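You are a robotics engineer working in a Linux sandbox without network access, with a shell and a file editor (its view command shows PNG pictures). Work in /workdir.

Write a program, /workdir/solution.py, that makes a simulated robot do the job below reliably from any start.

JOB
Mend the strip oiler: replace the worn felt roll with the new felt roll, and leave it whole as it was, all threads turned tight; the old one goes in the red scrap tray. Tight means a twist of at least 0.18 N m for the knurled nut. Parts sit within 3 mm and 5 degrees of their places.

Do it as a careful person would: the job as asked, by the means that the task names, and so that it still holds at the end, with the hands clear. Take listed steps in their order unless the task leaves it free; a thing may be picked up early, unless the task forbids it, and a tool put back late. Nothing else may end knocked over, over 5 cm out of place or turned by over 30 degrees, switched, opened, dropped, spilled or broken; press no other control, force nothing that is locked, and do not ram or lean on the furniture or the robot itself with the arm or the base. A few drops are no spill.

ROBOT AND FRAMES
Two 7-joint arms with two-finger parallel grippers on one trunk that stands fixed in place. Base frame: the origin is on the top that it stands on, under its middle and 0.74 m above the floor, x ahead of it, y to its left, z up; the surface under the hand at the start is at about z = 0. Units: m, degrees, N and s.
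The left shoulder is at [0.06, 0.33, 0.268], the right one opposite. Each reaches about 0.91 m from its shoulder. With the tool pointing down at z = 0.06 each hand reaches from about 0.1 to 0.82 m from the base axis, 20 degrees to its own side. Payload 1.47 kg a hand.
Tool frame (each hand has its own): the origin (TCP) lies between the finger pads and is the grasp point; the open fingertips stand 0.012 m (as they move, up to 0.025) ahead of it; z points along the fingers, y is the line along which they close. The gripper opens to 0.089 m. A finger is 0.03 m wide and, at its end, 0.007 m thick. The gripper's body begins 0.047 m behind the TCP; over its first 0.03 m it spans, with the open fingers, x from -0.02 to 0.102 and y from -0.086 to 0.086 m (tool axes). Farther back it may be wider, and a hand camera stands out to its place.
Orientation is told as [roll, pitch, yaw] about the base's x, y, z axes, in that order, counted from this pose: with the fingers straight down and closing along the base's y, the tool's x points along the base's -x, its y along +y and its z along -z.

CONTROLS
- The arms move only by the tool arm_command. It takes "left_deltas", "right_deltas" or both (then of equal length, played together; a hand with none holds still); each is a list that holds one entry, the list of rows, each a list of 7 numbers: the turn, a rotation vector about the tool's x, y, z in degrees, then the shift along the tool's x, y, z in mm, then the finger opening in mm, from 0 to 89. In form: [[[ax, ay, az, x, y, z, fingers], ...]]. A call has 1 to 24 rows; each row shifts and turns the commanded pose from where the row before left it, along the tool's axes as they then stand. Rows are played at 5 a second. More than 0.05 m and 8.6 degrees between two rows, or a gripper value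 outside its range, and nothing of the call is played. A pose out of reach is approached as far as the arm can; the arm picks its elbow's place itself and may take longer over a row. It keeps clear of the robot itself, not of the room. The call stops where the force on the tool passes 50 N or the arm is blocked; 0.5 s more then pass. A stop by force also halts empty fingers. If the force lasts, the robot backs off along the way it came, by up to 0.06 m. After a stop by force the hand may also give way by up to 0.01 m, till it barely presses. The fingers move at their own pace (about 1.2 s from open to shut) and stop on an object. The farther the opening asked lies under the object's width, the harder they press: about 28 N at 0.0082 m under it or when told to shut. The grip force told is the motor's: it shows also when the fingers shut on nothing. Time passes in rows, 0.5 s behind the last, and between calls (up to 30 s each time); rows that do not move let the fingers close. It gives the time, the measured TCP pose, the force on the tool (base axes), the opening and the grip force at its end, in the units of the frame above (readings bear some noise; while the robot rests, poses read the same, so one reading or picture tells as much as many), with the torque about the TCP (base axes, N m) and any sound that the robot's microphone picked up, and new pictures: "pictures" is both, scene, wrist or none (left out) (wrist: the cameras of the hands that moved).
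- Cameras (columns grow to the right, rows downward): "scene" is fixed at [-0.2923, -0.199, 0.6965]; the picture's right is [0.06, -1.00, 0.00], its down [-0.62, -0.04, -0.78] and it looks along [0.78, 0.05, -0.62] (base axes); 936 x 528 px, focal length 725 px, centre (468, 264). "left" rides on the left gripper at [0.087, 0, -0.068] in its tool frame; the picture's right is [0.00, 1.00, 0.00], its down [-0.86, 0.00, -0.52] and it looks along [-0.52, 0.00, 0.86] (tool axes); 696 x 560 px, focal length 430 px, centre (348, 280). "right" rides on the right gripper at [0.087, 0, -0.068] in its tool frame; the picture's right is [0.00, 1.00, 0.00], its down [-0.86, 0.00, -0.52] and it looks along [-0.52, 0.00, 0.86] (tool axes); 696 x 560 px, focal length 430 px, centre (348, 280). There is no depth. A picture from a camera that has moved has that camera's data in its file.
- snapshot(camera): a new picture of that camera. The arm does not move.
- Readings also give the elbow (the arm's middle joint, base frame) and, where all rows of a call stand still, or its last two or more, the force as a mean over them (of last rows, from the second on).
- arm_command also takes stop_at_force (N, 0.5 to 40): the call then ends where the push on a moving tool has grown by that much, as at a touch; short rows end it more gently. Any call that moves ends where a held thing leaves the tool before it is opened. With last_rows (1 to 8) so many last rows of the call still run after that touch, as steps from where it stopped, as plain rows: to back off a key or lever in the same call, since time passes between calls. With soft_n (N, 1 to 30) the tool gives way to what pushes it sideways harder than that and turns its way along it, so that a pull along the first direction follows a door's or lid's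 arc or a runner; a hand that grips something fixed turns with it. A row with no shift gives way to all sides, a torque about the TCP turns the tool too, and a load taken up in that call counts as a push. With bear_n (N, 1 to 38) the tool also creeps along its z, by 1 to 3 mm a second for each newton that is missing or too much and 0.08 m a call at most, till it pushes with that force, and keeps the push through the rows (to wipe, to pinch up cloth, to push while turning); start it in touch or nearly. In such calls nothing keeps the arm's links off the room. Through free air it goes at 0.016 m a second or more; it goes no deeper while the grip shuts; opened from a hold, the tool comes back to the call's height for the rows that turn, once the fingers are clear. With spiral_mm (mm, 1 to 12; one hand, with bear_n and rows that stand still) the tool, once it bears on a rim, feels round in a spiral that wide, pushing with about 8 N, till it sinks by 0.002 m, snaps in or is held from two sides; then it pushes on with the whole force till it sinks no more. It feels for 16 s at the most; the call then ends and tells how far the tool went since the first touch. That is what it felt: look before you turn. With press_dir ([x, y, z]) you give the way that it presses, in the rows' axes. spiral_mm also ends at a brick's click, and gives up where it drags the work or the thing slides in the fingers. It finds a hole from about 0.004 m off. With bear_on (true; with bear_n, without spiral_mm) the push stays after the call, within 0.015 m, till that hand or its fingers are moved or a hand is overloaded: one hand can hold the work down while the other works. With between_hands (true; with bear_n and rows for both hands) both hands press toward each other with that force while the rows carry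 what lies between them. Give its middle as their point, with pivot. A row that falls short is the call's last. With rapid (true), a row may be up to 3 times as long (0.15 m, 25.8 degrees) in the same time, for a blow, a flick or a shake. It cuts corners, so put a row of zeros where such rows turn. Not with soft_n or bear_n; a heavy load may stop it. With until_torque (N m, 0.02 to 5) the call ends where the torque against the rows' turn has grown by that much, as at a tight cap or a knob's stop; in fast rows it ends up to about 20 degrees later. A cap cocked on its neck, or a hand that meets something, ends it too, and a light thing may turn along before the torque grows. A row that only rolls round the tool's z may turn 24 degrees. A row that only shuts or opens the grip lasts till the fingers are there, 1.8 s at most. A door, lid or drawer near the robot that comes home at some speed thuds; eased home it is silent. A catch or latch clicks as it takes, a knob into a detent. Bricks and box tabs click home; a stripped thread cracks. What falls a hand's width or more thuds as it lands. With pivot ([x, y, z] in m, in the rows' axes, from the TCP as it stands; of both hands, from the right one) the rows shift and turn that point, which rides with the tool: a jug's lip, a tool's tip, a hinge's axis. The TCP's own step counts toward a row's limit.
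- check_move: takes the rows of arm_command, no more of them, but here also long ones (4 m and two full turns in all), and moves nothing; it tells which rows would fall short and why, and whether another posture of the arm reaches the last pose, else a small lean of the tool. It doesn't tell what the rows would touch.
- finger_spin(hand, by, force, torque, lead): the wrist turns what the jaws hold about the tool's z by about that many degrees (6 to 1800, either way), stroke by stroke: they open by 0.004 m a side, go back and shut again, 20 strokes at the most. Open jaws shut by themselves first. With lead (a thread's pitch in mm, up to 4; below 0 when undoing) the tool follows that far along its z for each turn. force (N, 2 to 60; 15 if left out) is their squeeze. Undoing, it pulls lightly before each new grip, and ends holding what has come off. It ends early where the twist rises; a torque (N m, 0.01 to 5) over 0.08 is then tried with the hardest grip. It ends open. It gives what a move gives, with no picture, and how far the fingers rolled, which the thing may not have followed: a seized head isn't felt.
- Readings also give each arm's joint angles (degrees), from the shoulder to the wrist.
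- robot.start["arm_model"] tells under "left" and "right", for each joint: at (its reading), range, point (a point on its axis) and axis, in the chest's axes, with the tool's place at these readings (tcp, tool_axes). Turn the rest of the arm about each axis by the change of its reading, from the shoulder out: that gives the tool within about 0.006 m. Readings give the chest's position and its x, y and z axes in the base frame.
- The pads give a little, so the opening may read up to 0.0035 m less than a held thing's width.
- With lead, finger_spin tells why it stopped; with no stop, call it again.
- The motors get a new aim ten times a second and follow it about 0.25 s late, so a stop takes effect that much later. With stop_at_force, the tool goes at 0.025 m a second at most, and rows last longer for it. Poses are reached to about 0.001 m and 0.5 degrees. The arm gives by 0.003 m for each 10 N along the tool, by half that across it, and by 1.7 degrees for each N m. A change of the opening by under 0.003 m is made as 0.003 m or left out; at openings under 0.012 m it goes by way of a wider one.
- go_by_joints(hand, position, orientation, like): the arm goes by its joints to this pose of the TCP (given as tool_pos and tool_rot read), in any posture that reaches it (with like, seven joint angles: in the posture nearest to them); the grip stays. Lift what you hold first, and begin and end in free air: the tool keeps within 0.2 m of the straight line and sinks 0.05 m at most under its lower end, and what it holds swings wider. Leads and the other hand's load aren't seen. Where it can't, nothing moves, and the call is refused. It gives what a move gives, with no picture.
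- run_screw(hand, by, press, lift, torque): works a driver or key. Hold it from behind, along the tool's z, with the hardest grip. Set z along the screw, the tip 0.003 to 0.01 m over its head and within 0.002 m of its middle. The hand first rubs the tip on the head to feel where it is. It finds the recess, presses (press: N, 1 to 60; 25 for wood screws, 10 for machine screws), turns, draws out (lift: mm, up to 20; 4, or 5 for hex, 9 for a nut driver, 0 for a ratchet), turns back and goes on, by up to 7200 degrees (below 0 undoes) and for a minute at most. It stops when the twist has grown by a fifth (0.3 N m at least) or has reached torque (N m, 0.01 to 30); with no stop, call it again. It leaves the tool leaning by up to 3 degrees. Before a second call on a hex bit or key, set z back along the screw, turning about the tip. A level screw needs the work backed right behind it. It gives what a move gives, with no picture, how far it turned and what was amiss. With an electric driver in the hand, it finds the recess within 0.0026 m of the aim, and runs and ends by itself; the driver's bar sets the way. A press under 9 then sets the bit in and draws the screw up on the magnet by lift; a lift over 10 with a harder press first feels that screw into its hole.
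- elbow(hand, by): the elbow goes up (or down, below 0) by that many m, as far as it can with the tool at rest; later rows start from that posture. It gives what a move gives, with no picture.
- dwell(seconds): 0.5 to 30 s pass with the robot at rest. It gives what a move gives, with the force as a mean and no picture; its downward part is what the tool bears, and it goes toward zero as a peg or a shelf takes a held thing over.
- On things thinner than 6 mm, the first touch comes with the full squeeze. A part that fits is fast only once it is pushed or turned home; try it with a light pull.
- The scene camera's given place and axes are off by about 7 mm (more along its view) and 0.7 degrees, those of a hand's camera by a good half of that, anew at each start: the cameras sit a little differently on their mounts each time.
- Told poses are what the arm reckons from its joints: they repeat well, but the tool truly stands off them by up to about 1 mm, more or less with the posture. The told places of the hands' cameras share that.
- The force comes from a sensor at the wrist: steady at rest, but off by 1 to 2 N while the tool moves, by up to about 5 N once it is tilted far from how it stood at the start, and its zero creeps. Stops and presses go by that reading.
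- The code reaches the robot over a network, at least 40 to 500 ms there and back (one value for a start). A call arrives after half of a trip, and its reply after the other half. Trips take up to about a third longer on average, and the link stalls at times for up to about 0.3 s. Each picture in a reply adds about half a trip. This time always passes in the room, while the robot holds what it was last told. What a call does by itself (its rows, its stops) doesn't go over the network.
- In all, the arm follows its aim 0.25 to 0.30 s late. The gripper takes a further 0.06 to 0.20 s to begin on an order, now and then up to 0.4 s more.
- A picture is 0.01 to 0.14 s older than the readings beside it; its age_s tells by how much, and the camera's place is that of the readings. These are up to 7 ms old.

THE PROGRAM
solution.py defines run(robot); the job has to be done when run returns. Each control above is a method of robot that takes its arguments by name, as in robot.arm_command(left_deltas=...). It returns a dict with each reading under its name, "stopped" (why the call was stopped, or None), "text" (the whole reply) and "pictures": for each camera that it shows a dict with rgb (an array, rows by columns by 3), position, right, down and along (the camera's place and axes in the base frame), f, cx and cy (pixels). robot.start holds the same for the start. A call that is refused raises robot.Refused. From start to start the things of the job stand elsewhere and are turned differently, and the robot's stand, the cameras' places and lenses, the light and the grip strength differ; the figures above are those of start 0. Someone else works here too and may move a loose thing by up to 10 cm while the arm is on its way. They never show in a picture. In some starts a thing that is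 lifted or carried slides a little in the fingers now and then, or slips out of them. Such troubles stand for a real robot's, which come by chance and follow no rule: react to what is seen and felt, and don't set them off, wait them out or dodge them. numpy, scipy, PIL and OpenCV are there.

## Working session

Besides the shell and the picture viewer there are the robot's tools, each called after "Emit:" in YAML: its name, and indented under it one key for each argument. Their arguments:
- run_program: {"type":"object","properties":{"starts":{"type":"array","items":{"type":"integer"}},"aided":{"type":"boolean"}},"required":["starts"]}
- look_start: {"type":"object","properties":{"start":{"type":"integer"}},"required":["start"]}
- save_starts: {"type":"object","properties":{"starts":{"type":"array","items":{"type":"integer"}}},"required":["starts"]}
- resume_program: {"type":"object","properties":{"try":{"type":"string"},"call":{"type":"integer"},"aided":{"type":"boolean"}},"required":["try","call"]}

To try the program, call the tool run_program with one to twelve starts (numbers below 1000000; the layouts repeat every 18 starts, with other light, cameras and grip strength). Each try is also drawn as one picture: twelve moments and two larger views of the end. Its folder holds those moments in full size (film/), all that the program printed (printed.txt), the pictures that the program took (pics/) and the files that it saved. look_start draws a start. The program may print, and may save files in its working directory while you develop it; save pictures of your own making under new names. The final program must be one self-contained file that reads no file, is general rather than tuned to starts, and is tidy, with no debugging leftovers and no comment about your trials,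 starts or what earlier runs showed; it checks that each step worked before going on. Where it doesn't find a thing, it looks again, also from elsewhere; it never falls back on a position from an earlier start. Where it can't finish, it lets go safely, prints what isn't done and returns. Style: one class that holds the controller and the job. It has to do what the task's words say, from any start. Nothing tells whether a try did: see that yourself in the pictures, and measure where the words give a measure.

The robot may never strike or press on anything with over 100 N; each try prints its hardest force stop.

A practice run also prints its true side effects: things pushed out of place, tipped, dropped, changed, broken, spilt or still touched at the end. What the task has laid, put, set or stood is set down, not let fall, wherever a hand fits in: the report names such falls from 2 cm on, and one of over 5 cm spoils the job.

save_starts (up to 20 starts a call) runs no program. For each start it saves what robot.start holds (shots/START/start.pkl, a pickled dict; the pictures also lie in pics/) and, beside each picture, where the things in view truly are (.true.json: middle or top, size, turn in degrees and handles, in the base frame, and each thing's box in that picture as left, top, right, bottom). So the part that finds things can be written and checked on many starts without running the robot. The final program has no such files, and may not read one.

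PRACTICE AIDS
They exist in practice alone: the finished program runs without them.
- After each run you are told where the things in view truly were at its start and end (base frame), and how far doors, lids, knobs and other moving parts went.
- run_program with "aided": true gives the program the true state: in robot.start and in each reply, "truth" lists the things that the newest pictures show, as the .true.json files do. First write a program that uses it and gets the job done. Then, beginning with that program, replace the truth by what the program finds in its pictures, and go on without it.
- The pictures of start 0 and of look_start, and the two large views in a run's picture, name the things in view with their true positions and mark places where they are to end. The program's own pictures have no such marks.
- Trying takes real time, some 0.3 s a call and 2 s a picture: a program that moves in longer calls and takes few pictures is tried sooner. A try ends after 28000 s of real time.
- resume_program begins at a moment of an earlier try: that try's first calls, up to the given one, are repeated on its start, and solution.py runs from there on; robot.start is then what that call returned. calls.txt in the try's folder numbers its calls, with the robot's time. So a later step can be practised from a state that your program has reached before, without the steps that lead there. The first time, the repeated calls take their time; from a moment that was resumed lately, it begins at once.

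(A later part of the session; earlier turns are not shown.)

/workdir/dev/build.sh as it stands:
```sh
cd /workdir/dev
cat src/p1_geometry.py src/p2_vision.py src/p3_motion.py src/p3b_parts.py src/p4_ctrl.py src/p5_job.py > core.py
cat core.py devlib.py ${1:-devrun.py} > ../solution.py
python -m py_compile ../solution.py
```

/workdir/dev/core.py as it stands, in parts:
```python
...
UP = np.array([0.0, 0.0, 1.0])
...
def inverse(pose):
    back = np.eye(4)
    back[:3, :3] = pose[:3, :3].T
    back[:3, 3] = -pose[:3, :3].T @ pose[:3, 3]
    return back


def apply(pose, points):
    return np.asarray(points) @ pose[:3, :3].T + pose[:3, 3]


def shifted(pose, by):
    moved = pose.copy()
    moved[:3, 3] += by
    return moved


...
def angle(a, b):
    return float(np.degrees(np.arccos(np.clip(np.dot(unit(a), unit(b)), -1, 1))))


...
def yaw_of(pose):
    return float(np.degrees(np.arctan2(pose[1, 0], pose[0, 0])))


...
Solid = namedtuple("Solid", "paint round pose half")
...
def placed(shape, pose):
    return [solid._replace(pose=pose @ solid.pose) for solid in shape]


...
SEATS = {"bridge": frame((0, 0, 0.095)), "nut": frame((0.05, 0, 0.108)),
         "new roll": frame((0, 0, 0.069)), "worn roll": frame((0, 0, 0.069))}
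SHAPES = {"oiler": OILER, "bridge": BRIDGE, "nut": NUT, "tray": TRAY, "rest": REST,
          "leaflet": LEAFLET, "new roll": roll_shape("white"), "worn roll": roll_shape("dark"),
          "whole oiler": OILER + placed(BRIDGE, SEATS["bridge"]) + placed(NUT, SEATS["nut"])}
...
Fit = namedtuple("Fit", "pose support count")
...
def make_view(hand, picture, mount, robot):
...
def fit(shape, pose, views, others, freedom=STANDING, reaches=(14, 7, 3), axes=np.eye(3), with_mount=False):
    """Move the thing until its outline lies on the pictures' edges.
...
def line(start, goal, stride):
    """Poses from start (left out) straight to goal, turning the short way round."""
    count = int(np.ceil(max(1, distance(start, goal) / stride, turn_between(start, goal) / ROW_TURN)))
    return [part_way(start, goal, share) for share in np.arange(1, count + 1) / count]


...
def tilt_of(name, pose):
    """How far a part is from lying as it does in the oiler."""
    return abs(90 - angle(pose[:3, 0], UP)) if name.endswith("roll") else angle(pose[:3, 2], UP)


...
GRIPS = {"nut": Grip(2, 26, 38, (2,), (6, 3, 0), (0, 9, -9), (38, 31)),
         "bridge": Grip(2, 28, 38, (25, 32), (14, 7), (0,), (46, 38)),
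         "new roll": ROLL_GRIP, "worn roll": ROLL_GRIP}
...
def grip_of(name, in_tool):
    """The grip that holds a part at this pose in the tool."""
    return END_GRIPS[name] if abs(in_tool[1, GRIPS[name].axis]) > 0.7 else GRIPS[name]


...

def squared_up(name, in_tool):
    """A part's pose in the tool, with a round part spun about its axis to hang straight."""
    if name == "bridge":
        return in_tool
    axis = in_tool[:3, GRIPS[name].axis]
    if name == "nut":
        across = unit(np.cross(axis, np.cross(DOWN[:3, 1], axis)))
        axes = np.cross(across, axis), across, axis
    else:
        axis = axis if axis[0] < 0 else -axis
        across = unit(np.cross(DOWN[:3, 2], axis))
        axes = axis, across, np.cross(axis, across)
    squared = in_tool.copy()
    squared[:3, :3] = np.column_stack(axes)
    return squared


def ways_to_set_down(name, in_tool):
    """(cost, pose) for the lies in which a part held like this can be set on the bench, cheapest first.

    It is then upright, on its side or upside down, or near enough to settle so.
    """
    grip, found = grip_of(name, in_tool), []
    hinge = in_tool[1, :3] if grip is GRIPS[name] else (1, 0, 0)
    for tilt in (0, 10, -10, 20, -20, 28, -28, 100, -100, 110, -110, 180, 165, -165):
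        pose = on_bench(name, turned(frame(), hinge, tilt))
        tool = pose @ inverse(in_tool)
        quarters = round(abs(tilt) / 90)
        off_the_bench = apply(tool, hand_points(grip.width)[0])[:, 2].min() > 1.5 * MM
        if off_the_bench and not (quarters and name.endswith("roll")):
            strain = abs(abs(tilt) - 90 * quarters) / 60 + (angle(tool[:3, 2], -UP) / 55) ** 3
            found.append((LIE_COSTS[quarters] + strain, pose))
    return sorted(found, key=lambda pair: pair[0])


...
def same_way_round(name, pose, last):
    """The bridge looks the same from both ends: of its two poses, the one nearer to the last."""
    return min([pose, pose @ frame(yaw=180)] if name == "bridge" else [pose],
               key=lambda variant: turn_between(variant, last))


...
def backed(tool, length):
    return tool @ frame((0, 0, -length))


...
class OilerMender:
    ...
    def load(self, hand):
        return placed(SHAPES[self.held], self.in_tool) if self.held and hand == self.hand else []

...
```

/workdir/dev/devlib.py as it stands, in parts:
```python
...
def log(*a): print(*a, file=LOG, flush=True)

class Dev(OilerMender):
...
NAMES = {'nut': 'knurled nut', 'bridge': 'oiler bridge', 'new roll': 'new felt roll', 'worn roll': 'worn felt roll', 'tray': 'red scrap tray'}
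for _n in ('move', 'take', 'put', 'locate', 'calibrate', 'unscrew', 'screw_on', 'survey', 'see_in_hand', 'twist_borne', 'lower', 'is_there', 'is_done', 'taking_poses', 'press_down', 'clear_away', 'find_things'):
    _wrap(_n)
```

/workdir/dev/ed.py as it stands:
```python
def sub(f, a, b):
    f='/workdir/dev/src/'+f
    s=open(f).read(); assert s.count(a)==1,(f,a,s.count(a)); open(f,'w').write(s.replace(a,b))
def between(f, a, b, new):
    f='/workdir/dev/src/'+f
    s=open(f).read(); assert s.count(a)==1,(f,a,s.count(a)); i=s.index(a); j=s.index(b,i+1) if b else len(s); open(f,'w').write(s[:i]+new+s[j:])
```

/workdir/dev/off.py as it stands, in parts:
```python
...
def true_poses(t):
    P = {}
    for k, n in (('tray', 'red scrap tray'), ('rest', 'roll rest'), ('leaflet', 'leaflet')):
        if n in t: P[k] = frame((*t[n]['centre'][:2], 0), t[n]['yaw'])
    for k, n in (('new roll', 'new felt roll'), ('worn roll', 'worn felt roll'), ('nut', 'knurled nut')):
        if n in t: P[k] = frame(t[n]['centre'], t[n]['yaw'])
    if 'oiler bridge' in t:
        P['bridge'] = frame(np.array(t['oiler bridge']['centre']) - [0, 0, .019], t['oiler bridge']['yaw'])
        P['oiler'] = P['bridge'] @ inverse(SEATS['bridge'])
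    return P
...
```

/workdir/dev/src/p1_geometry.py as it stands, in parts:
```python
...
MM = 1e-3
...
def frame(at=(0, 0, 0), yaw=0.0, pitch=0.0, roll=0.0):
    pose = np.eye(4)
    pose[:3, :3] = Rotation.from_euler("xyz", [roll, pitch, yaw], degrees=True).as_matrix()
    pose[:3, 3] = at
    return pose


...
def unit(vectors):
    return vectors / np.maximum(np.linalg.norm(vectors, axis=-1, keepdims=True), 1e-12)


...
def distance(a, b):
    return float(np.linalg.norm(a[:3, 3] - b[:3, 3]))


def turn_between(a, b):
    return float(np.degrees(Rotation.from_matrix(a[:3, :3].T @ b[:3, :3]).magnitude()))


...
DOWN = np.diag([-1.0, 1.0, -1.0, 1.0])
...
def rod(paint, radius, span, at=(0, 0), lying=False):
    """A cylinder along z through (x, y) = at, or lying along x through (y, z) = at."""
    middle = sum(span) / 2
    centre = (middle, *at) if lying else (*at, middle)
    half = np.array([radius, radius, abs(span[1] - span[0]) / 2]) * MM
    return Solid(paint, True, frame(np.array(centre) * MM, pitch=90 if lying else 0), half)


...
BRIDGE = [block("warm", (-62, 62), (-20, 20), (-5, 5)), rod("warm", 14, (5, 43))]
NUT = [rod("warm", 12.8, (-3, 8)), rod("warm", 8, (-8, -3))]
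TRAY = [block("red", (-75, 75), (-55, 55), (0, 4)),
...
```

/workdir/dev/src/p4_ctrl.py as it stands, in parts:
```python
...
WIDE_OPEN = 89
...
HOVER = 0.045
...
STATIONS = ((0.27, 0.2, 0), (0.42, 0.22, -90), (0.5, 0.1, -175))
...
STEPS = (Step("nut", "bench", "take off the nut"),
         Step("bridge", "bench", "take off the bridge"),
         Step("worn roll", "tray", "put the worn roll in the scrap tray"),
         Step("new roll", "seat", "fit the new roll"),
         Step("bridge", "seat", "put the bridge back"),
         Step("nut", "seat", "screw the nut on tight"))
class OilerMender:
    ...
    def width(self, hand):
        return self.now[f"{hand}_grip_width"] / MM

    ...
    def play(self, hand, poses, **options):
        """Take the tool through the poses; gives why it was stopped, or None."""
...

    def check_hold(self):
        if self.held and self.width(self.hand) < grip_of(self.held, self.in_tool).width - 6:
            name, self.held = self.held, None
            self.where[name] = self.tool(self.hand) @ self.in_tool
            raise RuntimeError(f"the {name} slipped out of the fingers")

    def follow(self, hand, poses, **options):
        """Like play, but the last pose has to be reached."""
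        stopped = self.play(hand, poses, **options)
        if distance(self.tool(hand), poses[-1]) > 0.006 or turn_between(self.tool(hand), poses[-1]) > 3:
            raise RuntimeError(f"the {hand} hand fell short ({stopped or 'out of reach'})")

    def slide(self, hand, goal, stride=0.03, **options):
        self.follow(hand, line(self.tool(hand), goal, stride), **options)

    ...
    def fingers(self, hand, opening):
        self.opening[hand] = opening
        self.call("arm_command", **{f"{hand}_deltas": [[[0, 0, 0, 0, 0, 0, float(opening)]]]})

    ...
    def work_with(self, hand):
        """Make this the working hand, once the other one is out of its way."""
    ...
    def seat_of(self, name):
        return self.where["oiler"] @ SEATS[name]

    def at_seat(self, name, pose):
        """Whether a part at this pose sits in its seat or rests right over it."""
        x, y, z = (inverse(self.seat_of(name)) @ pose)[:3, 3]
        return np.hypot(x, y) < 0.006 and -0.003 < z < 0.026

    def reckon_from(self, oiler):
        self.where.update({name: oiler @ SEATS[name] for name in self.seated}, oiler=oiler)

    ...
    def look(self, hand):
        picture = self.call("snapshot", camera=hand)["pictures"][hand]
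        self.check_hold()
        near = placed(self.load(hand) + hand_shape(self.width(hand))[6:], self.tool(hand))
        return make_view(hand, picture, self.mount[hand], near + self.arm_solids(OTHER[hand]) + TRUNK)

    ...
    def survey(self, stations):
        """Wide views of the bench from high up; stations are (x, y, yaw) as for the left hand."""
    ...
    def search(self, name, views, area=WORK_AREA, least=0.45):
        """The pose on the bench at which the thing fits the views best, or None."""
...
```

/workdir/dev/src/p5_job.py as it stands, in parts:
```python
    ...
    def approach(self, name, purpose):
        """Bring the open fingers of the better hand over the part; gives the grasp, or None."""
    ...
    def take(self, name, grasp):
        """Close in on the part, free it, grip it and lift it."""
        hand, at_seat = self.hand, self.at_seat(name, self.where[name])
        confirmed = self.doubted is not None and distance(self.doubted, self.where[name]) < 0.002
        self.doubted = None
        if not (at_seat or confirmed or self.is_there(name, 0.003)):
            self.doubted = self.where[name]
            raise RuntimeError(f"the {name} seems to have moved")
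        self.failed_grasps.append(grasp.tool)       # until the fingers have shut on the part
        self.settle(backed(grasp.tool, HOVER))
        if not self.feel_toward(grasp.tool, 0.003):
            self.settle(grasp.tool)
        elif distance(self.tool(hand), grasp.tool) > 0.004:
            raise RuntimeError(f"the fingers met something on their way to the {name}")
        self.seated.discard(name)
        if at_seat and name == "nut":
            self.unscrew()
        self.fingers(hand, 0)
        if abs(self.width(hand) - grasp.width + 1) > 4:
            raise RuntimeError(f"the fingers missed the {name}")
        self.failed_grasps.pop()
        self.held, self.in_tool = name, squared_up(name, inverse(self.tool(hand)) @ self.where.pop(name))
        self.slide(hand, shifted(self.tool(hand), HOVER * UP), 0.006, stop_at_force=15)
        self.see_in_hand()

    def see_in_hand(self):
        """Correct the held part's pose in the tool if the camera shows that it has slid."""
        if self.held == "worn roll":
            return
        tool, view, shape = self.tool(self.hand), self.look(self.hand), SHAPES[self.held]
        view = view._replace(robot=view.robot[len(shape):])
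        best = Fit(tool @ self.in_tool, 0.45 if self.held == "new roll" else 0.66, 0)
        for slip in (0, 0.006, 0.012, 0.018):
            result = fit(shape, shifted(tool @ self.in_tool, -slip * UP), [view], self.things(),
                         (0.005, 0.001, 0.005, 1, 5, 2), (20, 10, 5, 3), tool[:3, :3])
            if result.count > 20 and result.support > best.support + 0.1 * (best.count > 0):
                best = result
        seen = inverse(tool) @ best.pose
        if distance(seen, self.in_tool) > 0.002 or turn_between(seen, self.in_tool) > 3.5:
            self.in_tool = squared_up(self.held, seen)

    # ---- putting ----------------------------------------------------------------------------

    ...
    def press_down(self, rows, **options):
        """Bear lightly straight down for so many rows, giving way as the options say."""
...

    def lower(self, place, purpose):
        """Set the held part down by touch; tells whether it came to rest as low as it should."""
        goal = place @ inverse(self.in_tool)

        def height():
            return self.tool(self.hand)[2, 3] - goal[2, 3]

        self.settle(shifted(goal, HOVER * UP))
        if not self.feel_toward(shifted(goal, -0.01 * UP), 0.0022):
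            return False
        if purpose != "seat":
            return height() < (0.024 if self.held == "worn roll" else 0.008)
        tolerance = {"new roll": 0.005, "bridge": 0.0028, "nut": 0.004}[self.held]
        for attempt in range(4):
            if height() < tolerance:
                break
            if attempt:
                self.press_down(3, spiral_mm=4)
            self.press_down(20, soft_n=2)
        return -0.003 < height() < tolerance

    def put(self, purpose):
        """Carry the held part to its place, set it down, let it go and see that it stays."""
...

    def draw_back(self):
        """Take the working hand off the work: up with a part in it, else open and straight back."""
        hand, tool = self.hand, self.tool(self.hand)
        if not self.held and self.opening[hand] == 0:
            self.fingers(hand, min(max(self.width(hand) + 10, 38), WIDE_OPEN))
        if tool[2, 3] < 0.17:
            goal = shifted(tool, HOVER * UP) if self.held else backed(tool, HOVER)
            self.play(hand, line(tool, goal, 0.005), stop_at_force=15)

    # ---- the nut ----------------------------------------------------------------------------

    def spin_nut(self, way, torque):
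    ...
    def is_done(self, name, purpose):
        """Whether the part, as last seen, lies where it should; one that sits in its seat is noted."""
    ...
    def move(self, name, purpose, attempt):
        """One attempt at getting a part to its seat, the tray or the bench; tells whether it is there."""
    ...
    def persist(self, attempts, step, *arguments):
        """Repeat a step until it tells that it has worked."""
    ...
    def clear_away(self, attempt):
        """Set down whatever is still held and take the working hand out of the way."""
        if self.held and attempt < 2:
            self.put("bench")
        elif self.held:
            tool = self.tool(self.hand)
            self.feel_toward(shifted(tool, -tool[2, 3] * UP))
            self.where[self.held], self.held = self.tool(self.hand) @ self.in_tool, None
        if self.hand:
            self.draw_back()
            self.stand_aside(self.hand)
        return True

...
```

```bash
cd /workdir/dev; cat > t33.py <<'E'
exec(open('core.py').read())
import pickle,glob,sys
NAMES = {'nut': 'knurled nut', 'bridge': 'oiler bridge', 'new roll': 'new felt roll'}
out=[]
for f in sorted(glob.glob('/workdir/runs/02[4-8]*/log.txt')+glob.glob('/workdir/runs/03*/log.txt'))[int(sys.argv[1])::2]:
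    L=open(f).read().split('\n')
    for i,l in enumerate(L):
        if 'HELD' in l and 'worn' not in l:
            n=int(L[i-1].split()[-1]); d=pickle.load(open(f.replace('log.txt',f'view{n:03d}.pkl'),'rb'))
            name,tool,it=d['held'],d['tool'],d['in_tool']; shape=SHAPES[name]
            if angle(tool[:3,2],-UP)>15 or tilt_of(name,tool@it)>15: continue
            v=make_view(d['hand'],d['picture'],d['mount'],[Solid(*x) for x in d['robot']][len(shape):])
            things=[s for k,p in d['where'].items() for s in placed(SHAPES[k],p)]
            best = Fit(tool @ it, 0.45 if name == "new roll" else 0.66, 0)
            for slip in (0, 0.006, 0.012, 0.018):
                r = fit(shape, shifted(tool @ it, -slip * UP), [v], things,(0.005, 0.001, 0.005, 1, 5, 2), (20, 10, 5, 3), tool[:3, :3])
                if r.count > 20 and r.support > best.support + 0.1 * (best.count > 0): best = r
            seen=inverse(tool)@best.pose; t=d['truth'][NAMES[name]]; c=[0,0,.019*(name=='bridge')]
            tr=apply(inverse(tool),t['centre'])
            out.append(dict(run=f.split('/')[3],n=n,name=name,model=apply(it,c)*1e3,true=tr*1e3,seen=apply(seen,c)*1e3,d=(seen-it)[:3,3]*1e3,rot=np.degrees(Rotation.from_matrix(seen[:3,:3]@it[:3,:3].T).as_rotvec()),
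               dyaw=-((t['yaw']-yaw_of(tool@it)+90)%180-90),tilt=t['tilt'],sup=best.support,cnt=best.count,ax=abs(it[0,0])))
pickle.dump(out,open(f'ih{sys.argv[1]}.pkl','wb'))
E
python3 t33.py 0 & python3 t33.py 1; wait
cat > t34.py <<'E'
import pickle,numpy as np
np.set_printoptions(precision=2,suppress=True)
O=pickle.load(open('ih0.pkl','rb'))+pickle.load(open('ih1.pkl','rb'))
for name in ('bridge','nut','new roll'):
    A=[o for o in O if o['name']==name]; S=[o for o in A if abs(o['true'][2]-o['model'][2])<1.5 and o['cnt']]
    g=lambda k,S=S:np.array([o[k] for o in S])
    print(name,len(A),'unseen',sum(o['cnt']==0 for o in A),'still',len(S))
    print(' true-model',(g('true')-g('model')).mean(0),(g('true')-g('model')).std(0),' true y',g('true')[:,1].mean().round(2),g('true')[:,1].std().round(2),'model y',g('model')[:,1].std().round(2),'seen y',g('seen')[:,1].mean().round(2),g('seen')[:,1].std().round(2))
    print(' true-seen',(g('true')-g('seen')).mean(0),(g('true')-g('seen')).std(0))
    print(' seen-model',g('d').mean(0),g('d').std(0),'max z',g('d')[:,2].max().round(2),'rot',g('rot').mean(0),g('rot').std(0),np.abs(g('rot')).max(0))
    if name=='bridge':
        for o in A:
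            if o not in [] and (o['true'][2]-o['model'][2]>=1.5 or abs(o['rot'][2])>1): print('  ',o['run'][:3],o['run'][9:],o['true']-o['model'],round(o['dyaw'],1),o['tilt'],'|',o['d'],o['rot'],round(o['ax'],1))
E
python3 t34.py
```

```text
bridge 205 unseen 0 still 184
 true-model [ 0.02  0.04 -0.01] [0.55 0.57 0.41]  true y 0.04 0.47 model y 0.31 seen y -0.01 0.28
 true-seen [-0.24  0.05  0.61] [0.53 0.49 0.45]
 seen-model [ 0.09 -0.01 -0.63] [0.45 0.4  0.45] max z 0.76 rot [ 0.01 -0.54  0.01] [0.19 0.39 0.14] [0.55 1.59 0.78]
   024 18 [-0.19  0.49  3.1 ] 1.8 0 | [ 0.62 -0.29  2.61] [-0.12 -1.1   1.54] 1.0
   024 18 [ 0.03 -1.22 18.8 ] -0.4 0 | [-0.74 -0.32 18.2 ] [-0.36 -0.2   0.06] 1.0
   025 13 [-2.03  0.37  2.09] -11.1 1 | [-2.13  0.57  1.96] [ -0.06  -1.53 -10.84] 1.0
   025 21 [-0.37  0.35  3.4 ] -5.1 0 | [-0.49  0.18  3.08] [-0.02 -0.93 -4.51] 1.0
   025 30 [-0.45 -0.03  1.8 ] -2.1 0 | [-0.5  -0.22  1.58] [-0.12 -0.35 -1.96] 1.0
   025 32 [ 0.31 -0.57  4.9 ] 2.4 0 | [-0.36 -0.02  4.35] [ 0.13 -0.65  2.49] 1.0
   025 34 [0.22 1.46 5.3 ] 2.6 0 | [0.02 0.34 5.14] [-0.03 -0.68  3.01] 1.0
   027 12 [ 0.69 -0.37  6.1 ] -3.9 0 | [0.73 0.   6.22] [ 0.09  0.05 -3.89] 1.0
   028 27 [0.35 0.03 3.2 ] 2.8 0 | [ 0.02 -0.67  3.07] [ 0.4  -0.67  2.71] 1.0
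   028 5 [ 3.21 -0.35 23.32] 3.2 5 | [ 1.69 -1.61 22.76] [ 3.34 -3.51  3.58] 1.0
   024 22 [-0.06  0.62  4.3 ] 2.3 0 | [-0.38  0.17  3.79] [-0.02 -1.48  2.33] 1.0
   024 22 [ 0.97 -1.35  3.6 ] 2.0 0 | [ 1.05 -0.72  3.15] [ 0.46 -1.33  1.92] 1.0
   025 26 [0.43 0.91 3.  ] -4.4 0 | [0.73 0.66 2.43] [-0.09 -1.03 -4.17] 1.0
   025 31 [-0.17 -0.46  4.3 ] -4.1 0 | [-0.12  0.42  4.17] [-0.49 -0.63 -4.15] 1.0
   025 31 [-0.4  -0.16 19.22] -2.2 0 | [-0.41  0.13 19.23] [-0.19  0.1  -2.11] 1.0
   026 6 [ 3.29  0.86 28.49] -0.9 8 | [ 1.74 -0.34 28.43] [ 1.16 -7.37 -0.76] 1.0
   026 8 [-0.39  1.33 15.8 ] -0.5 1 | [-0.53 -0.01 15.24] [-0.34  0.23  0.29] 1.0
   028 12 [-0.63 -0.37  3.9 ] -6.0 0 | [-0.12 -0.18  3.01] [ 0.04 -0.33 -6.16] 1.0
   028 22 [ 0.18 -0.84  5.1 ] 2.4 0 | [ 0.33 -0.76  5.13] [ 0.32 -0.26  1.8 ] 1.0
   033 113 [-1.37  0.52  1.83] 0.1 1 | [-0.99  0.3  -0.11] [ 0.06  0.13 -0.16] 1.0
   033 113 [-1.77 -0.38  8.62] -8.9 0 | [-1.05  0.03  7.1 ] [-0.2  -0.64 -9.17] 1.0
nut 196 unseen 1 still 180
 true-model [-0.1   0.04  0.05] [0.62 0.53 0.6 ]  true y 0.03 0.45 model y 0.27 seen y -0.01 0.26
 true-seen [-0.58  0.04  0.39] [0.52 0.48 0.5 ]
 seen-model [ 0.48 -0.   -0.33] [0.53 0.36 0.69] max z 3.99 rot [-0.01 -1.15  0.01] [0.26 0.74 0.09] [0.65 3.18 0.34]
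new roll 97 unseen 0 still 93
 true-model [ 0.26  0.08 -0.07] [0.61 0.59 0.48]  true y 0.09 0.45 model y 0.4 seen y -0.03 0.28
 true-seen [0.24 0.13 0.53] [0.48 0.45 0.48]
 seen-model [ 0.02 -0.04 -0.6 ] [0.63 0.51 0.47] max z 0.46 rot [0.02 0.45 0.1 ] [0.18 0.68 0.27] [1.21 4.52 1.11]
```

```bash
cd /workdir/dev; python3 - <<'E'
from ed import *
between('p5_job.py','    def see_in_hand(self):','    # ---- putting','''    def lift(self):
        """Raise the held part gently; one that sticks is let go rather than torn out."""
        self.level_bridge()
        goal = shifted(self.tool(self.hand), HOVER * UP)
        for pull in (15, 25):
            self.play(self.hand, line(self.tool(self.hand), goal, 0.006), stop_at_force=pull)
            if distance(self.tool(self.hand), goal) < 0.015:
                return
        raise RuntimeError(f"the {self.give_up_hold()} is stuck")

    def level_bridge(self, in_line=False):
        """Raise the lower end of a held bridge that is cocked on the stud, where it would jam.

        With in_line it is also turned about the stud into line with its seat.
        """
        if self.held != "bridge":
            return
        tool, seat = self.tool(self.hand), self.seat_of("bridge")
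        pose = same_way_round("bridge", tool @ self.in_tool, seat)
        hole, far_hole = apply(pose, [STUD_HOLE, -STUD_HOLE])
        pivot = (*hole[:2], max(hole[2], far_hole[2]) + MM)
        level = frame(pivot, yaw_of(seat if in_line else pose)) @ frame(-STUD_HOLE)
        if self.at_seat("bridge", frame(hole - seat[:3, :3] @ STUD_HOLE)) and 1 < turn_between(pose, level) < 14:
            self.play(self.hand, line(tool, level @ inverse(pose) @ tool, 0.001), stop_at_force=15)

    def see_in_hand(self):
        """Correct the held part's pose in the tool if the camera shows that it has slid."""
        if self.held == "worn roll":
            return
        tool, view, shape = self.tool(self.hand), self.look(self.hand), SHAPES[self.held]
        view, pose = view._replace(robot=view.robot[len(shape):]), tool @ self.in_tool
        best = Fit(pose, 0.45 if self.held == "new roll" else 0.66, 0)
        for tipping, slip in product((0, 1), (0, 0.006, 0.012, 0.018)):
            result = fit(shape, shifted(pose, -slip * UP), [view], self.things(),
                         (0.005, 0.001, 0.005, tipping, 5 * tipping, 2), (20, 10, 5, 3), tool[:3, :3])
            if result.count > 20 and result.support > best.support + 0.1 * (best.count > 0):
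                best = result
        # Parts slide downward; a small shift any other way is within the picture's error.
        sunk = pose[2, 3] - best.pose[2, 3]
        if sunk > 0.0012 or distance(best.pose, pose) > 0.003 or turn_between(best.pose, pose) > 1.2:
            self.in_tool = squared_up(self.held, inverse(tool) @ best.pose)

''')
sub('p5_job.py','''        self.slide(hand, shifted(self.tool(hand), HOVER * UP), 0.006, stop_at_force=15)
''','''        self.lift()
''')
between('p5_job.py','    def draw_back(self):','    # ---- the nut','''    def draw_back(self):
        """Take the working hand off the work: up with a part in it, else open and straight back."""
        hand, tool = self.hand, self.tool(self.hand)
        if not self.held and self.opening[hand] == 0:
            self.fingers(hand, min(max(self.width(hand) + 10, 38), WIDE_OPEN))
        if tool[2, 3] < 0.17 and self.held:
            self.lift()
        elif tool[2, 3] < 0.17:
            self.play(hand, line(tool, backed(tool, HOVER), 0.005), stop_at_force=15)

''')
sub('p5_job.py','''        for attempt in range(4):
            if height() < tolerance:
                break
            if attempt:
                self.press_down(3, spiral_mm=4)
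            self.press_down(20, soft_n=2)
''','''        for rows, option in [(20, {"soft_n": 2}), *[(3, {"spiral_mm": 4}), (20, {"soft_n": 2})] * 3]:
            if height() < tolerance:
                break
            self.level_bridge(in_line=True)
            self.press_down(rows, **option)
''')
sub('p5_job.py','''            self.where[self.held], self.held = self.tool(self.hand) @ self.in_tool, None
''','''            self.give_up_hold()
''')
between('p4_ctrl.py','    def check_hold(self):','    def follow(','''    def give_up_hold(self):
        """Count the held part as a loose thing, last known where it is now; gives its name."""
        name, self.held = self.held, None
        self.where[name] = self.tool(self.hand) @ self.in_tool
        return name

    def check_hold(self):
        if self.held and self.width(self.hand) < grip_of(self.held, self.in_tool).width - 6:
            raise RuntimeError(f"the {self.give_up_hold()} slipped out of the fingers")

''')
sub('p1_geometry.py','''NUT = [rod(''','''STUD_HOLE = np.array([0.05, 0, 0])      # in the bridge's axes (m); the hole for the pin lies opposite
NUT = [rod(''')
between('p3b_parts.py','def squared_up(','def ways_to_set_down','''def squared_up(name, in_tool):
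    """A part's pose in the tool, centred by the fingers, and if round spun about its axis to hang straight."""
    squared, axis = in_tool.copy(), in_tool[:3, GRIPS[name].axis]
    if grip_of(name, in_tool) is GRIPS[name]:
        squared[1, 3] = 0
    if name == "nut":
        across = unit(np.cross(axis, np.cross(DOWN[:3, 1], axis)))
        squared[:3, :3] = np.column_stack([np.cross(across, axis), across, axis])
    elif name.endswith("roll"):
        axis = axis if axis[0] < 0 else -axis
        across = unit(np.cross(DOWN[:3, 2], axis))
        squared[:3, :3] = np.column_stack([axis, across, np.cross(axis, across)])
    return squared


''')
E
sed -i "s/'see_in_hand', 'twist_borne'/'see_in_hand', 'lift', 'twist_borne'/" devlib.py
sh build.sh; awk 'length>110{print FILENAME": "FNR": "length}' core.py
sed -i 's/for slip in (0, 0.006, 0.012, 0.018):/for tip,slip in product((0,1),(0, 0.006, 0.012, 0.018)):/; s/(0.005, 0.001, 0.005, 1, 5, 2)/(0.005, 0.001, 0.005, tip, 5*tip, 2)/' t33.py; python3 t33.py 0 & python3 t33.py 1; wait; python3 t34.py
python3 - <<'E'
import pickle,numpy as np
O=pickle.load(open('ih0.pkl','rb'))+pickle.load(open('ih1.pkl','rb'))
for o in O:
    fire=o['d'][2]>1.2 or np.linalg.norm(o['d'])>3 or np.linalg.norm(o['rot'])>1.2; real=o['true'][2]-o['model'][2]>1.5
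    if fire!=real or (fire and o['name']!='bridge'): print(o['run'],o['n'],o['name'],'fire',fire,(o['true']-o['model']).round(1),o['d'].round(1),o['rot'].round(1),round(o['sup'],2))
E
```

```text
core.py: 762: 111
core.py: 1444: 113
bridge 205 unseen 0 still 184
 true-model [ 0.02  0.04 -0.01] [0.55 0.57 0.41]  true y 0.04 0.47 model y 0.31 seen y -0.01 0.27
 true-seen [-0.1   0.05  0.48] [0.51 0.49 0.44]
 seen-model [ 0.12 -0.   -0.49] [0.45 0.39 0.45] max z 0.93 rot [-0.   -0.01 -0.  ] [0.03 0.12 0.16] [0.47 1.59 0.9 ]
   024 18 [-0.19  0.49  3.1 ] 1.8 0 | [ 0.73 -0.35  2.86] [-0.    0.    1.55] 1.0
   024 18 [ 0.03 -1.22 18.8 ] -0.4 0 | [-0.72 -0.38 18.2 ] [ 0.   -0.    0.14] 1.0
   025 13 [-2.03  0.37  2.09] -11.1 1 | [-2.07  0.5   2.37] [ -0.     0.   -10.57] 1.0
   025 21 [-0.37  0.35  3.4 ] -5.1 0 | [-0.46  0.15  3.33] [ 0.    0.   -4.46] 1.0
   025 30 [-0.45 -0.03  1.8 ] -2.1 0 | [-0.5  -0.27  1.69] [-0.   -0.   -1.88] 1.0
   025 32 [ 0.31 -0.57  4.9 ] 2.4 0 | [-0.34  0.04  4.55] [-0.  -0.   2.4] 1.0
   025 34 [0.22 1.46 5.3 ] 2.6 0 | [0.08 0.33 5.32] [-0. -0.  3.] 1.0
   027 12 [ 0.69 -0.37  6.1 ] -3.9 0 | [0.73 0.04 6.2 ] [ 0.    0.   -3.93] 1.0
   028 27 [0.35 0.03 3.2 ] 2.8 0 | [ 0.04 -0.54  3.25] [-0.    0.    2.52] 1.0
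   028 5 [ 3.21 -0.35 23.32] 3.2 5 | [ 1.69 -1.61 22.76] [ 3.34 -3.51  3.58] 1.0
   024 22 [-0.06  0.62  4.3 ] 2.3 0 | [-0.29  0.17  4.2 ] [0.  0.  2.3] 1.0
   024 22 [ 0.97 -1.35  3.6 ] 2.0 0 | [ 1.13 -0.48  3.51] [-0.    0.    1.43] 1.0
   025 26 [0.43 0.91 3.  ] -4.4 0 | [0.8  0.6  2.71] [-0.   -0.   -4.05] 1.0
   025 31 [-0.17 -0.46  4.3 ] -4.1 0 | [-0.14  0.23  4.37] [-0.   -0.   -3.89] 1.0
   025 31 [-0.4  -0.16 19.22] -2.2 0 | [-0.42  0.11 19.27] [ 0.   -0.   -2.09] 1.0
   026 6 [ 3.29  0.86 28.49] -0.9 8 | [ 1.74 -0.34 28.43] [ 1.16 -7.37 -0.76] 1.0
   026 8 [-0.39  1.33 15.8 ] -0.5 1 | [-0.59 -0.03 15.5 ] [0.   0.   0.35] 1.0
   028 12 [-0.63 -0.37  3.9 ] -6.0 0 | [-0.11 -0.18  3.11] [-0.   -0.   -6.14] 1.0
   028 22 [ 0.18 -0.84  5.1 ] 2.4 0 | [ 0.34 -0.64  5.19] [ 0.   -0.    1.63] 1.0
   033 113 [-1.37  0.52  1.83] 0.1 1 | [-0.99  0.33 -0.15] [ 0.   0.  -0.2] 1.0
   033 113 [-1.77 -0.38  8.62] -8.9 0 | [-1.04 -0.07  7.32] [-0.    0.   -9.01] 1.0
nut 196 unseen 1 still 180
 true-model [-0.1   0.04  0.05] [0.62 0.53 0.6 ]  true y 0.03 0.45 model y 0.27 seen y -0.01 0.27
 true-seen [-0.94  0.03  0.74] [0.53 0.48 0.53]
 seen-model [ 0.84  0.   -0.69] [0.54 0.36 0.72] max z 3.86 rot [-0.    0.01  0.02] [0.02 0.11 0.09] [0.3  1.53 0.36]
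new roll 97 unseen 0 still 93
 true-model [ 0.26  0.08 -0.07] [0.61 0.59 0.48]  true y 0.09 0.45 model y 0.4 seen y -0.06 0.3
 true-seen [0.57 0.15 0.27] [0.5  0.45 0.49]
 seen-model [-0.31 -0.07 -0.35] [0.66 0.52 0.48] max z 0.73 rot [-0.    0.    0.05] [0.   0.   0.26] [0.   0.   1.21]
024_start18 11 nut fire False [-1.4  0.2  2.2] [0.6 0.3 0.9] [-0.  0. -0.] 0.98
024_start21 25 new roll fire True [ 1.5 -0.2 -0.1] [-0.3 -1.2  0.1] [0.  0.  1.2] 0.7
024_start28 38 nut fire False [-2.1 -0.3  1.6] [-0.6 -0.   0.2] [ 0.  -0.  -0.2] 0.98
025_start32 25 new roll fire True [0.9 1.1 2.4] [0.5 0.5 2.4] [0.  0.  0.5] 0.58
025_start34 11 nut fire True [-0.5 -0.5  2.4] [ 0.9 -0.1  1.6] [-0.  0. -0.] 0.67
026_start0 19 bridge fire True [ 0.4  0.3 -0.5] [ 0.   0.8 -0.8] [-0.5 -1.6  0. ] 0.68
026_start7 12 nut fire False [-0.3 -0.3  1.6] [0.9 0.3 0.1] [-0.   0.   0.1] 1.0
027_start17 11 nut fire False [0.7 0.  1.5] [0.8 0.4 0.9] [0. 0. 0.] 0.93
028_start14 85 nut fire True [-3.2 -0.8  0.8] [-1.7 -0.6  3.9] [ 0.  0. -0.] 0.78
032_start113 64 new roll fire False [-0.4 -0.4  2.1] [ 0.1 -0.6 -0.5] [ 0.  0. -0.] 0.58
024_start20 11 nut fire False [-1.2 -1.2  1.5] [ 1.2 -0.3  0.7] [0.  0.  0.1] 0.96
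024_start20 12 nut fire True [0.  1.  3.2] [ 1.3 -0.2  2.7] [ 0.  -0.  -0.1] 0.93
025_start18 11 nut fire False [-0.9  0.4  1.6] [ 0.9 -0.2  0.2] [-0.   0.  -0.1] 0.95
025_start9 11 nut fire True [ 0.2  0.7 -0.5] [ 0.3 -0.  -0.8] [-0.1  1.5  0. ] 0.67
027_start2 11 nut fire False [-0.4  0.5  1.5] [1.3 0.  0.9] [ 0. -0. -0.] 0.96
027_start2 12 nut fire True [0.7 0.6 1.5] [ 1.  -0.2  1.3] [-0.   0.   0.1] 0.95
028_start22 56 new roll fire True [-0.2 -0.4  4.3] [-0.2 -0.8  2.8] [0.  0.  0.4] 0.6
028_start22 74 nut fire False [  1.  -45.   44.9] [ 0.  0. -0.] [0. 0. 0.] 0.66
028_start3 89 nut fire True [0.3 0.1 2.8] [1.2 0.1 1.7] [-0. -0.  0.] 0.98
033_start113 43 new roll fire False [-0.1 -0.7  2. ] [ 0.5 -0.3 -0.2] [0. 0. 0.] 0.61
033_start113 50 bridge fire False [-1.4  0.5  1.8] [-1.   0.3 -0.1] [ 0.   0.  -0.2] 0.92
```

```bash
cd /workdir/dev; python3 - <<'E'
from ed import *
sub('p3b_parts.py','''"""A part's pose in the tool, centred by the fingers, and if round spun about its axis to hang straight."""''','''"""A part's pose in the tool, centred by the fingers and, if it is round, spun to hang straight."""''')
sub('p5_job.py','''        if self.at_seat("bridge", frame(hole - seat[:3, :3] @ STUD_HOLE)) and 1 < turn_between(pose, level) < 14:
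''','''        on_stud = self.at_seat("bridge", frame(hole - seat[:3, :3] @ STUD_HOLE))
        if on_stud and 1 < turn_between(pose, level) < 14:
''')
E
cat > e9.py <<'E'

class Misser(Dev):
    err = None; quit = False
    def lower(s, place, purpose):
        if s.err is not None and purpose == 'seat':
            s.in_tool = s.in_tool @ s.err; s.err = None
        return super().lower(place, purpose)
    def press_down(s, rows, **o):
        super().press_down(rows, **o)
        if s.quit and tilt_of('bridge', s.tool(s.hand) @ s.in_tool) > 2.5:
            s.quit = False
            super().press_down(20, soft_n=2); super().press_down(20, soft_n=2)
            log('!! STAGED RELEASE at tilt', round(tilt_of('bridge', s.tool(s.hand) @ s.in_tool), 1))
            raise RuntimeError(s.give_up_hold() + ' released')

def run(robot):
    m = Misser(robot); dice = np.random.default_rng(int(robot.start['pictures']['scene']['rgb'].sum()) % 100000)
    m.persist(2, m.find_things); m.persist(16, m.move, 'nut', 'bench')
    for k in range(7):
        a, r, yaw = dice.uniform(0, 6.28), dice.uniform(1.2, 2.8), dice.normal(0, 1.0)
        m.quit = k >= 5
        if m.quit: a, r, yaw = -np.pi / 2, 2.6, 3
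        log('!! CYCLE', k, round(r * np.cos(a), 1), round(r * np.sin(a), 1), round(yaw, 1))
        m.err = frame((r * np.cos(a) * MM, r * np.sin(a) * MM, 0), yaw)
        def once(attempt):
            if attempt: return m.move('bridge', 'seat', attempt)
            m.take('bridge', m.approach('bridge', 'seat')); m.put('seat'); return m.is_done('bridge', 'seat')
        if not m.persist(12, once): print('FAILED', k); break
    m.persist(4, m.clear_away)
E
sh build.sh e9.py;  awk 'length>110{print FILENAME": "FNR": "length}' core.py
```

```text
(no output)
```

Emit:
run_program:
  starts: [5,9,10,12]
  aided: true

```text
start 5: the program ran to its end; ended at 830 s after 303 calls; force stops 0; side effects: none; picture: runs/034_start5/film.png
truly, at the start (base frame, m): new felt roll middle [0.235, 0.011, 0.018], turned -98.0 degrees; oiler bridge middle [0.351, -0.175, 0.114], turned -41.0 degrees; knurled nut middle [0.389, -0.207, 0.108], turned -41.0 degrees; worn felt roll middle [0.351, -0.175, 0.069], turned -41.0 degrees; scrap top [0.392, -0.408, 0.004], turned -53.0 degrees; leaflet middle [0.491, 0.011, 0.133], turned -42.0 degrees; red scrap tray middle [0.392, -0.408, 0.015], turned -53.0 degrees; roll rest middle [0.171, -0.047, 0.017], turned -41.0 degrees
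truly, at the end (base frame, m): new felt roll middle [0.235, 0.011, 0.018], turned -98.0 degrees; oiler bridge middle [0.351, -0.175, 0.114], turned -41.0 degrees; knurled nut middle [0.492, -0.295, 0.008], turned 138.0 degrees; worn felt roll middle [0.351, -0.175, 0.069], turned -41.0 degrees; scrap top [0.392, -0.408, 0.004], turned -53.0 degrees; red scrap tray middle [0.392, -0.408, 0.015], turned -53.0 degrees
Trouble: the bridge did not come to rest in its place.
Trouble: the bridge did not come to rest in its place.
Trouble: bridge released.

start 9: the program ran to its end; ended at 697 s after 249 calls; force stops 0; side effects: none; picture: runs/034_start9/film.png
truly, at the start (base frame, m): new felt roll middle [0.206, 0.055, 0.018], turned 90.0 degrees; oiler bridge middle [0.33, 0.05, 0.114], turned -143.0 degrees; knurled nut middle [0.29, 0.02, 0.108], turned -143.0 degrees; worn felt roll middle [0.33, 0.05, 0.069], turned -143.0 degrees; scrap top [0.111, -0.117, 0.004], turned -165.0 degrees; roll rest middle [0.494, 0.198, 0.017], turned -143.0 degrees; leaflet middle [0.54, -0.041, 0.133], turned -141.0 degrees
truly, at the end (base frame, m): new felt roll middle [0.206, 0.055, 0.018], turned 90.0 degrees; oiler bridge middle [0.329, 0.05, 0.114], turned -143.0 degrees; knurled nut middle [0.311, 0.19, 0.008], turned -144.0 degrees; worn felt roll middle [0.33, 0.05, 0.069], turned -143.0 degrees; scrap top [0.111, -0.117, 0.004], turned -165.0 degrees
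Trouble: the bridge did not come to rest in its place.

start 10: the program ran to its end; ended at 754 s after 279 calls; force stops 0; side effects: none; picture: runs/034_start10/film.png
truly, at the start (base frame, m): new felt roll middle [0.579, 0.092, 0.018], turned -86.0 degrees; oiler bridge middle [0.517, -0.008, 0.114], turned -175.0 degrees; knurled nut middle [0.467, -0.013, 0.108], turned -175.0 degrees; worn felt roll middle [0.517, -0.008, 0.069], turned -175.0 degrees; leaflet middle [0.616, -0.163, 0.133], turned -166.0 degrees; red scrap tray middle [0.234, 0.019, 0.015], turned -176.0 degrees
truly, at the end (base frame, m): new felt roll middle [0.579, 0.092, 0.018], turned -86.0 degrees; oiler bridge middle [0.516, -0.009, 0.114], turned -175.0 degrees; knurled nut middle [0.437, 0.132, 0.008], turned 5.0 degrees; worn felt roll middle [0.517, -0.008, 0.069], turned -175.0 degrees; scrap top [0.234, 0.019, 0.004], turned -176.0 degrees
Trouble: bridge released.
Trouble: bridge released.

start 12: the program ran to its end; ended at 878 s after 334 calls; force stops 0; side effects: none; picture: runs/034_start12/film.png
truly, at the start (base frame, m): new felt roll middle [0.174, 0.101, 0.018], turned -53.0 degrees; oiler bridge middle [0.303, -0.136, 0.114], turned -53.0 degrees; knurled nut middle [0.333, -0.176, 0.108], turned -53.0 degrees; worn felt roll middle [0.303, -0.136, 0.069], turned -53.0 degrees; scrap top [0.359, -0.392, 0.004], turned -26.0 degrees; leaflet middle [0.51, -0.065, 0.133], turned -57.0 degrees; red scrap tray middle [0.359, -0.392, 0.015], turned -26.0 degrees; roll rest middle [0.154, 0.027, 0.017], turned -53.0 degrees
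truly, at the end (base frame, m): new felt roll middle [0.174, 0.101, 0.018], turned -53.0 degrees; oiler bridge middle [0.303, -0.137, 0.114], turned -53.0 degrees; knurled nut middle [0.423, -0.256, 0.008], turned -56.0 degrees; worn felt roll middle [0.303, -0.136, 0.069], turned -53.0 degrees; scrap top [0.359, -0.392, 0.004], turned -26.0 degrees; red scrap tray middle [0.359, -0.392, 0.015], turned -26.0 degrees
Trouble: the bridge did not come to rest in its place.
Trouble: the bridge slipped out of the fingers.
```

```bash
cd /workdir; python3 - <<'E'
import glob,re,ast
for f in sorted(glob.glob('runs/034*/log.txt')):
    print('==',f); on=False; o=''
    for l in open(f):
        if 'CYCLE' in l: print(o); o=l.strip()[9:]+': '
        elif l.startswith('!!'): o+=' <'+l.strip()[3:38]+'> '
        elif l.startswith('>> lower seat'): on=True
        elif l.startswith('>> lift'): on='lift'
        elif l.startswith('>> see') or l.startswith('>> move'): on=False
        elif 'HEIGHT' in l and on: on=False; o+='='+l.split()[-1]+' '
        elif on:
            m=re.search(r'n(\d+) (\{.*?\}) (\[[^\]]*\]) (\[[^\]]*\])',l)
            if m:
                k='S' if 'spiral' in m[2] else 'p' if 'soft' in m[2] else 'd' if '4.0' in m[2] else 'L'
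                st='!' if 'stopped' in l and k=='L' else ''
                if on=='lift' and not st and int(m[1])>6: continue
                p=ast.literal_eval(m[3]); r=ast.literal_eval(m[4]); o+=f'{k}{st}{p[2]*1e3-130:.0f}/{(r[0]**2+r[1]**2)**.5:.0f} '
    print(o)
E
```

```text
== runs/034_start10/log.txt

0 1.9 -0.6 -0.5: d25/0 p2/0 =1.0 
1 0.9 -2.1 0.3: d25/0 p22/3 L24/0 S1/3 =0.7 
2 1.3 0.8 -0.1: d24/0 p1/0 =0.3 
3 -1.6 -1.4 0.5: d12/0 p0/0 =-0.1 
4 -1.4 -1.6 0.4: d24/0 p1/0 =0.2 
5 0.0 -2.6 3: d19/0 p17/2 L19/0 S15/2 L14/1 p14/0 S12/0 p12/0 S0/8 p0/8 p0/9  <STAGED RELEASE at tilt 9.1>  <bridge released> L42/9 d1/0 =0.3 
6 0.0 -2.6 3: d19/0 p17/2 L19/0 S1/4 p1/4 p1/3  <STAGED RELEASE at tilt 2.9>  <bridge released> L45/2 
== runs/034_start12/log.txt

0 -2.6 -0.7 -1.5: d25/0 p23/3 L25/0 S23/0 p23/0 S22/1 p22/1 S22/0 p22/1 =20.6  <the bridge did not come to rest in > d1/4 =0.8 
1 -1.9 1.8 0.7: d25/0 p23/2 L25/0 S22/0 L22/0 p22/0 S0/3 =-0.7 
2 -1.1 -1.6 -0.1: d25/0 p22/2 L25/0 S1/3 =0.2 
3 2.0 -2.0 -0.6: d33/0 p29/2 L30/0 S8/3 =0.9 
4 -0.5 2.4 -0.9: d24/0 p17/2 L19/0 S16/1 L17/0 p15/1 S13/1 L12/0 p12/0 S0/8 =-0.2 d4/0 p4/0 S4/0 p4/0 =2.8 
5 0.0 -2.6 3:  <the bridge slipped out of the finge> d19/0 p18/2 L20/0 S3/1 =1.8 
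6 0.0 -2.6 3: d18/0 p17/2 L18/0 S2/2 =1.1 
== runs/034_start5/log.txt

0 -1.2 0.3 0.0: d24/0 p23/2 L25/0 S16/4 L22/0 p1/1 =0.7 
1 -1.2 -1.4 -2.2: d25/0 p23/3 L25/0 S23/0 p23/0 S22/0 p22/0 S20/0 p20/0 =19.4  <the bridge did not come to rest in > d1/10 =0.6 
2 1.5 -2.1 -0.0: d25/0 p22/3 L24/0 S1/2 =0.7 
3 -2.4 -0.4 1.0: d25/0 p23/2 L25/0 S1/3 =0.0 
4 0.6 1.6 1.7: d25/0 p24/0 S20/0 p20/0 S21/1 p21/0 S17/0 p16/1 =15.4  <the bridge did not come to rest in > d0/0 =1.6 
5 0.0 -2.6 3: d19/0 p17/2 L19/0 S13/2 L13/1 p13/1 L13/0 S13/2 p13/2 p13/2  <STAGED RELEASE at tilt 2.3>  <bridge released> L57/1 d10/0 p1/2 =0.2 
6 0.0 -2.6 3: d18/0 p16/2 L18/0 S4/1 L6/0 p0/2 =-0.2 
== runs/034_start9/log.txt

0 -0.1 -1.8 -1.2: d24/0 p22/2 L24/0 S0/4 =0.0 
1 -1.7 -0.1 -0.5: d24/0 p23/2 L24/1 S3/2 =2.1 
2 -1.3 -1.2 -0.8: d25/0 p24/2 L25/0 S11/1 L11/0 p11/0 S6/3 L8/0 p1/2 =-0.2 
3 0.5 1.6 0.6: d24/0 p22/2 L24/0 S21/0 L21/0 p21/0 S21/0 p21/0 S21/1 p21/0 =20.2  <the bridge did not come to rest in > d-1/4 =0.6 
4 1.4 -2.4 -0.4: d25/0 p23/2 L25/1 S2/2 =0.2 
5 0.0 -2.6 3: d19/1 p18/2 L19/0 S2/2 =0.7 
6 0.0 -2.6 3: d18/0 p17/2 L18/0 S0/2 =0.0 
```

```bash
cd /workdir; grep -E "^   \.29[12] " runs/033_start113/log.txt | cut -c1-40; wc -l runs/033_start113/calls.txt; sed -n '431,432p' runs/033_start113/calls.txt; grep -m1 "TRUTH knurled" runs/033_start113/log.txt
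cat > dev/e10.py <<'E'

def run(robot):
    m = Dev(robot)
    m.where = {'leaflet': frame((0.491, 0.011, 0), -42), 'tray': frame((0.391, -0.408, 0), -53), 'rest': frame((0.171, -0.047, 0), -41),
               'worn roll': frame((0.392, -0.407, 0.022), -113), 'nut': frame((0.593, -0.383, 0.008)), 'bridge': frame((0.353, -0.173, 0.11), -50)}
    m.seated = {'new roll'}; m.reckon_from(frame((0.351, -0.175, 0), -41))
    m.wide_views = m.survey(STATIONS)
    m.work_with('right'); print(yaw_of(m.where['oiler']))
    for st in STEPS[4:]:
        print(st, m.persist(16, m.move, st.part, st.purpose))
    m.persist(4, m.clear_away)
E
sh dev/build.sh e10.py
```

```text
   .291 t881.9 arm_co r n1  [0.3767, -0.
   .292 view 53
637 runs/033_start113/calls.txt
431 881.9 s arm_command
432 882.0 s snapshot
      TRUTH knurled nut [0.389, -0.208, 0.111] -4.0 0
```

Emit:
resume_program:
  try: "033_start113"
  call: 432
  aided: true

```text
start 113: the program ran to its end; ended at 1313 s after 190 calls; force stops 0; side effects: none; picture: runs/035_start113/film.png
truly, at the start (base frame, m): new felt roll middle [0.235, 0.011, 0.018], turned -98.0 degrees; oiler bridge middle [0.351, -0.175, 0.114], turned -41.0 degrees; knurled nut middle [0.389, -0.208, 0.108], turned -41.0 degrees; worn felt roll middle [0.351, -0.175, 0.069], turned -41.0 degrees; scrap top [0.391, -0.408, 0.004], turned -53.0 degrees; red scrap tray middle [0.391, -0.408, 0.015], turned -53.0 degrees; leaflet middle [0.491, 0.011, 0.133], turned -42.0 degrees; roll rest middle [0.171, -0.047, 0.017], turned -41.0 degrees
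truly, at the end (base frame, m): new felt roll middle [0.351, -0.175, 0.069], turned -41.0 degrees; oiler bridge middle [0.352, -0.175, 0.114], turned 139.0 degrees; knurled nut middle [0.389, -0.208, 0.108], turned -76.0 degrees; worn felt roll middle [0.391, -0.411, 0.022], turned -113.0 degrees; scrap top [0.393, -0.411, 0.004], turned -52.0 degrees; red scrap tray middle [0.393, -0.411, 0.015], turned -52.0 degrees
-40.75198186242428
Step(part='bridge', purpose='seat', words='put the bridge back') True
Trouble: the nut slipped out of the fingers.
Step(part='nut', purpose='seat', words='screw the nut on tight') True
```

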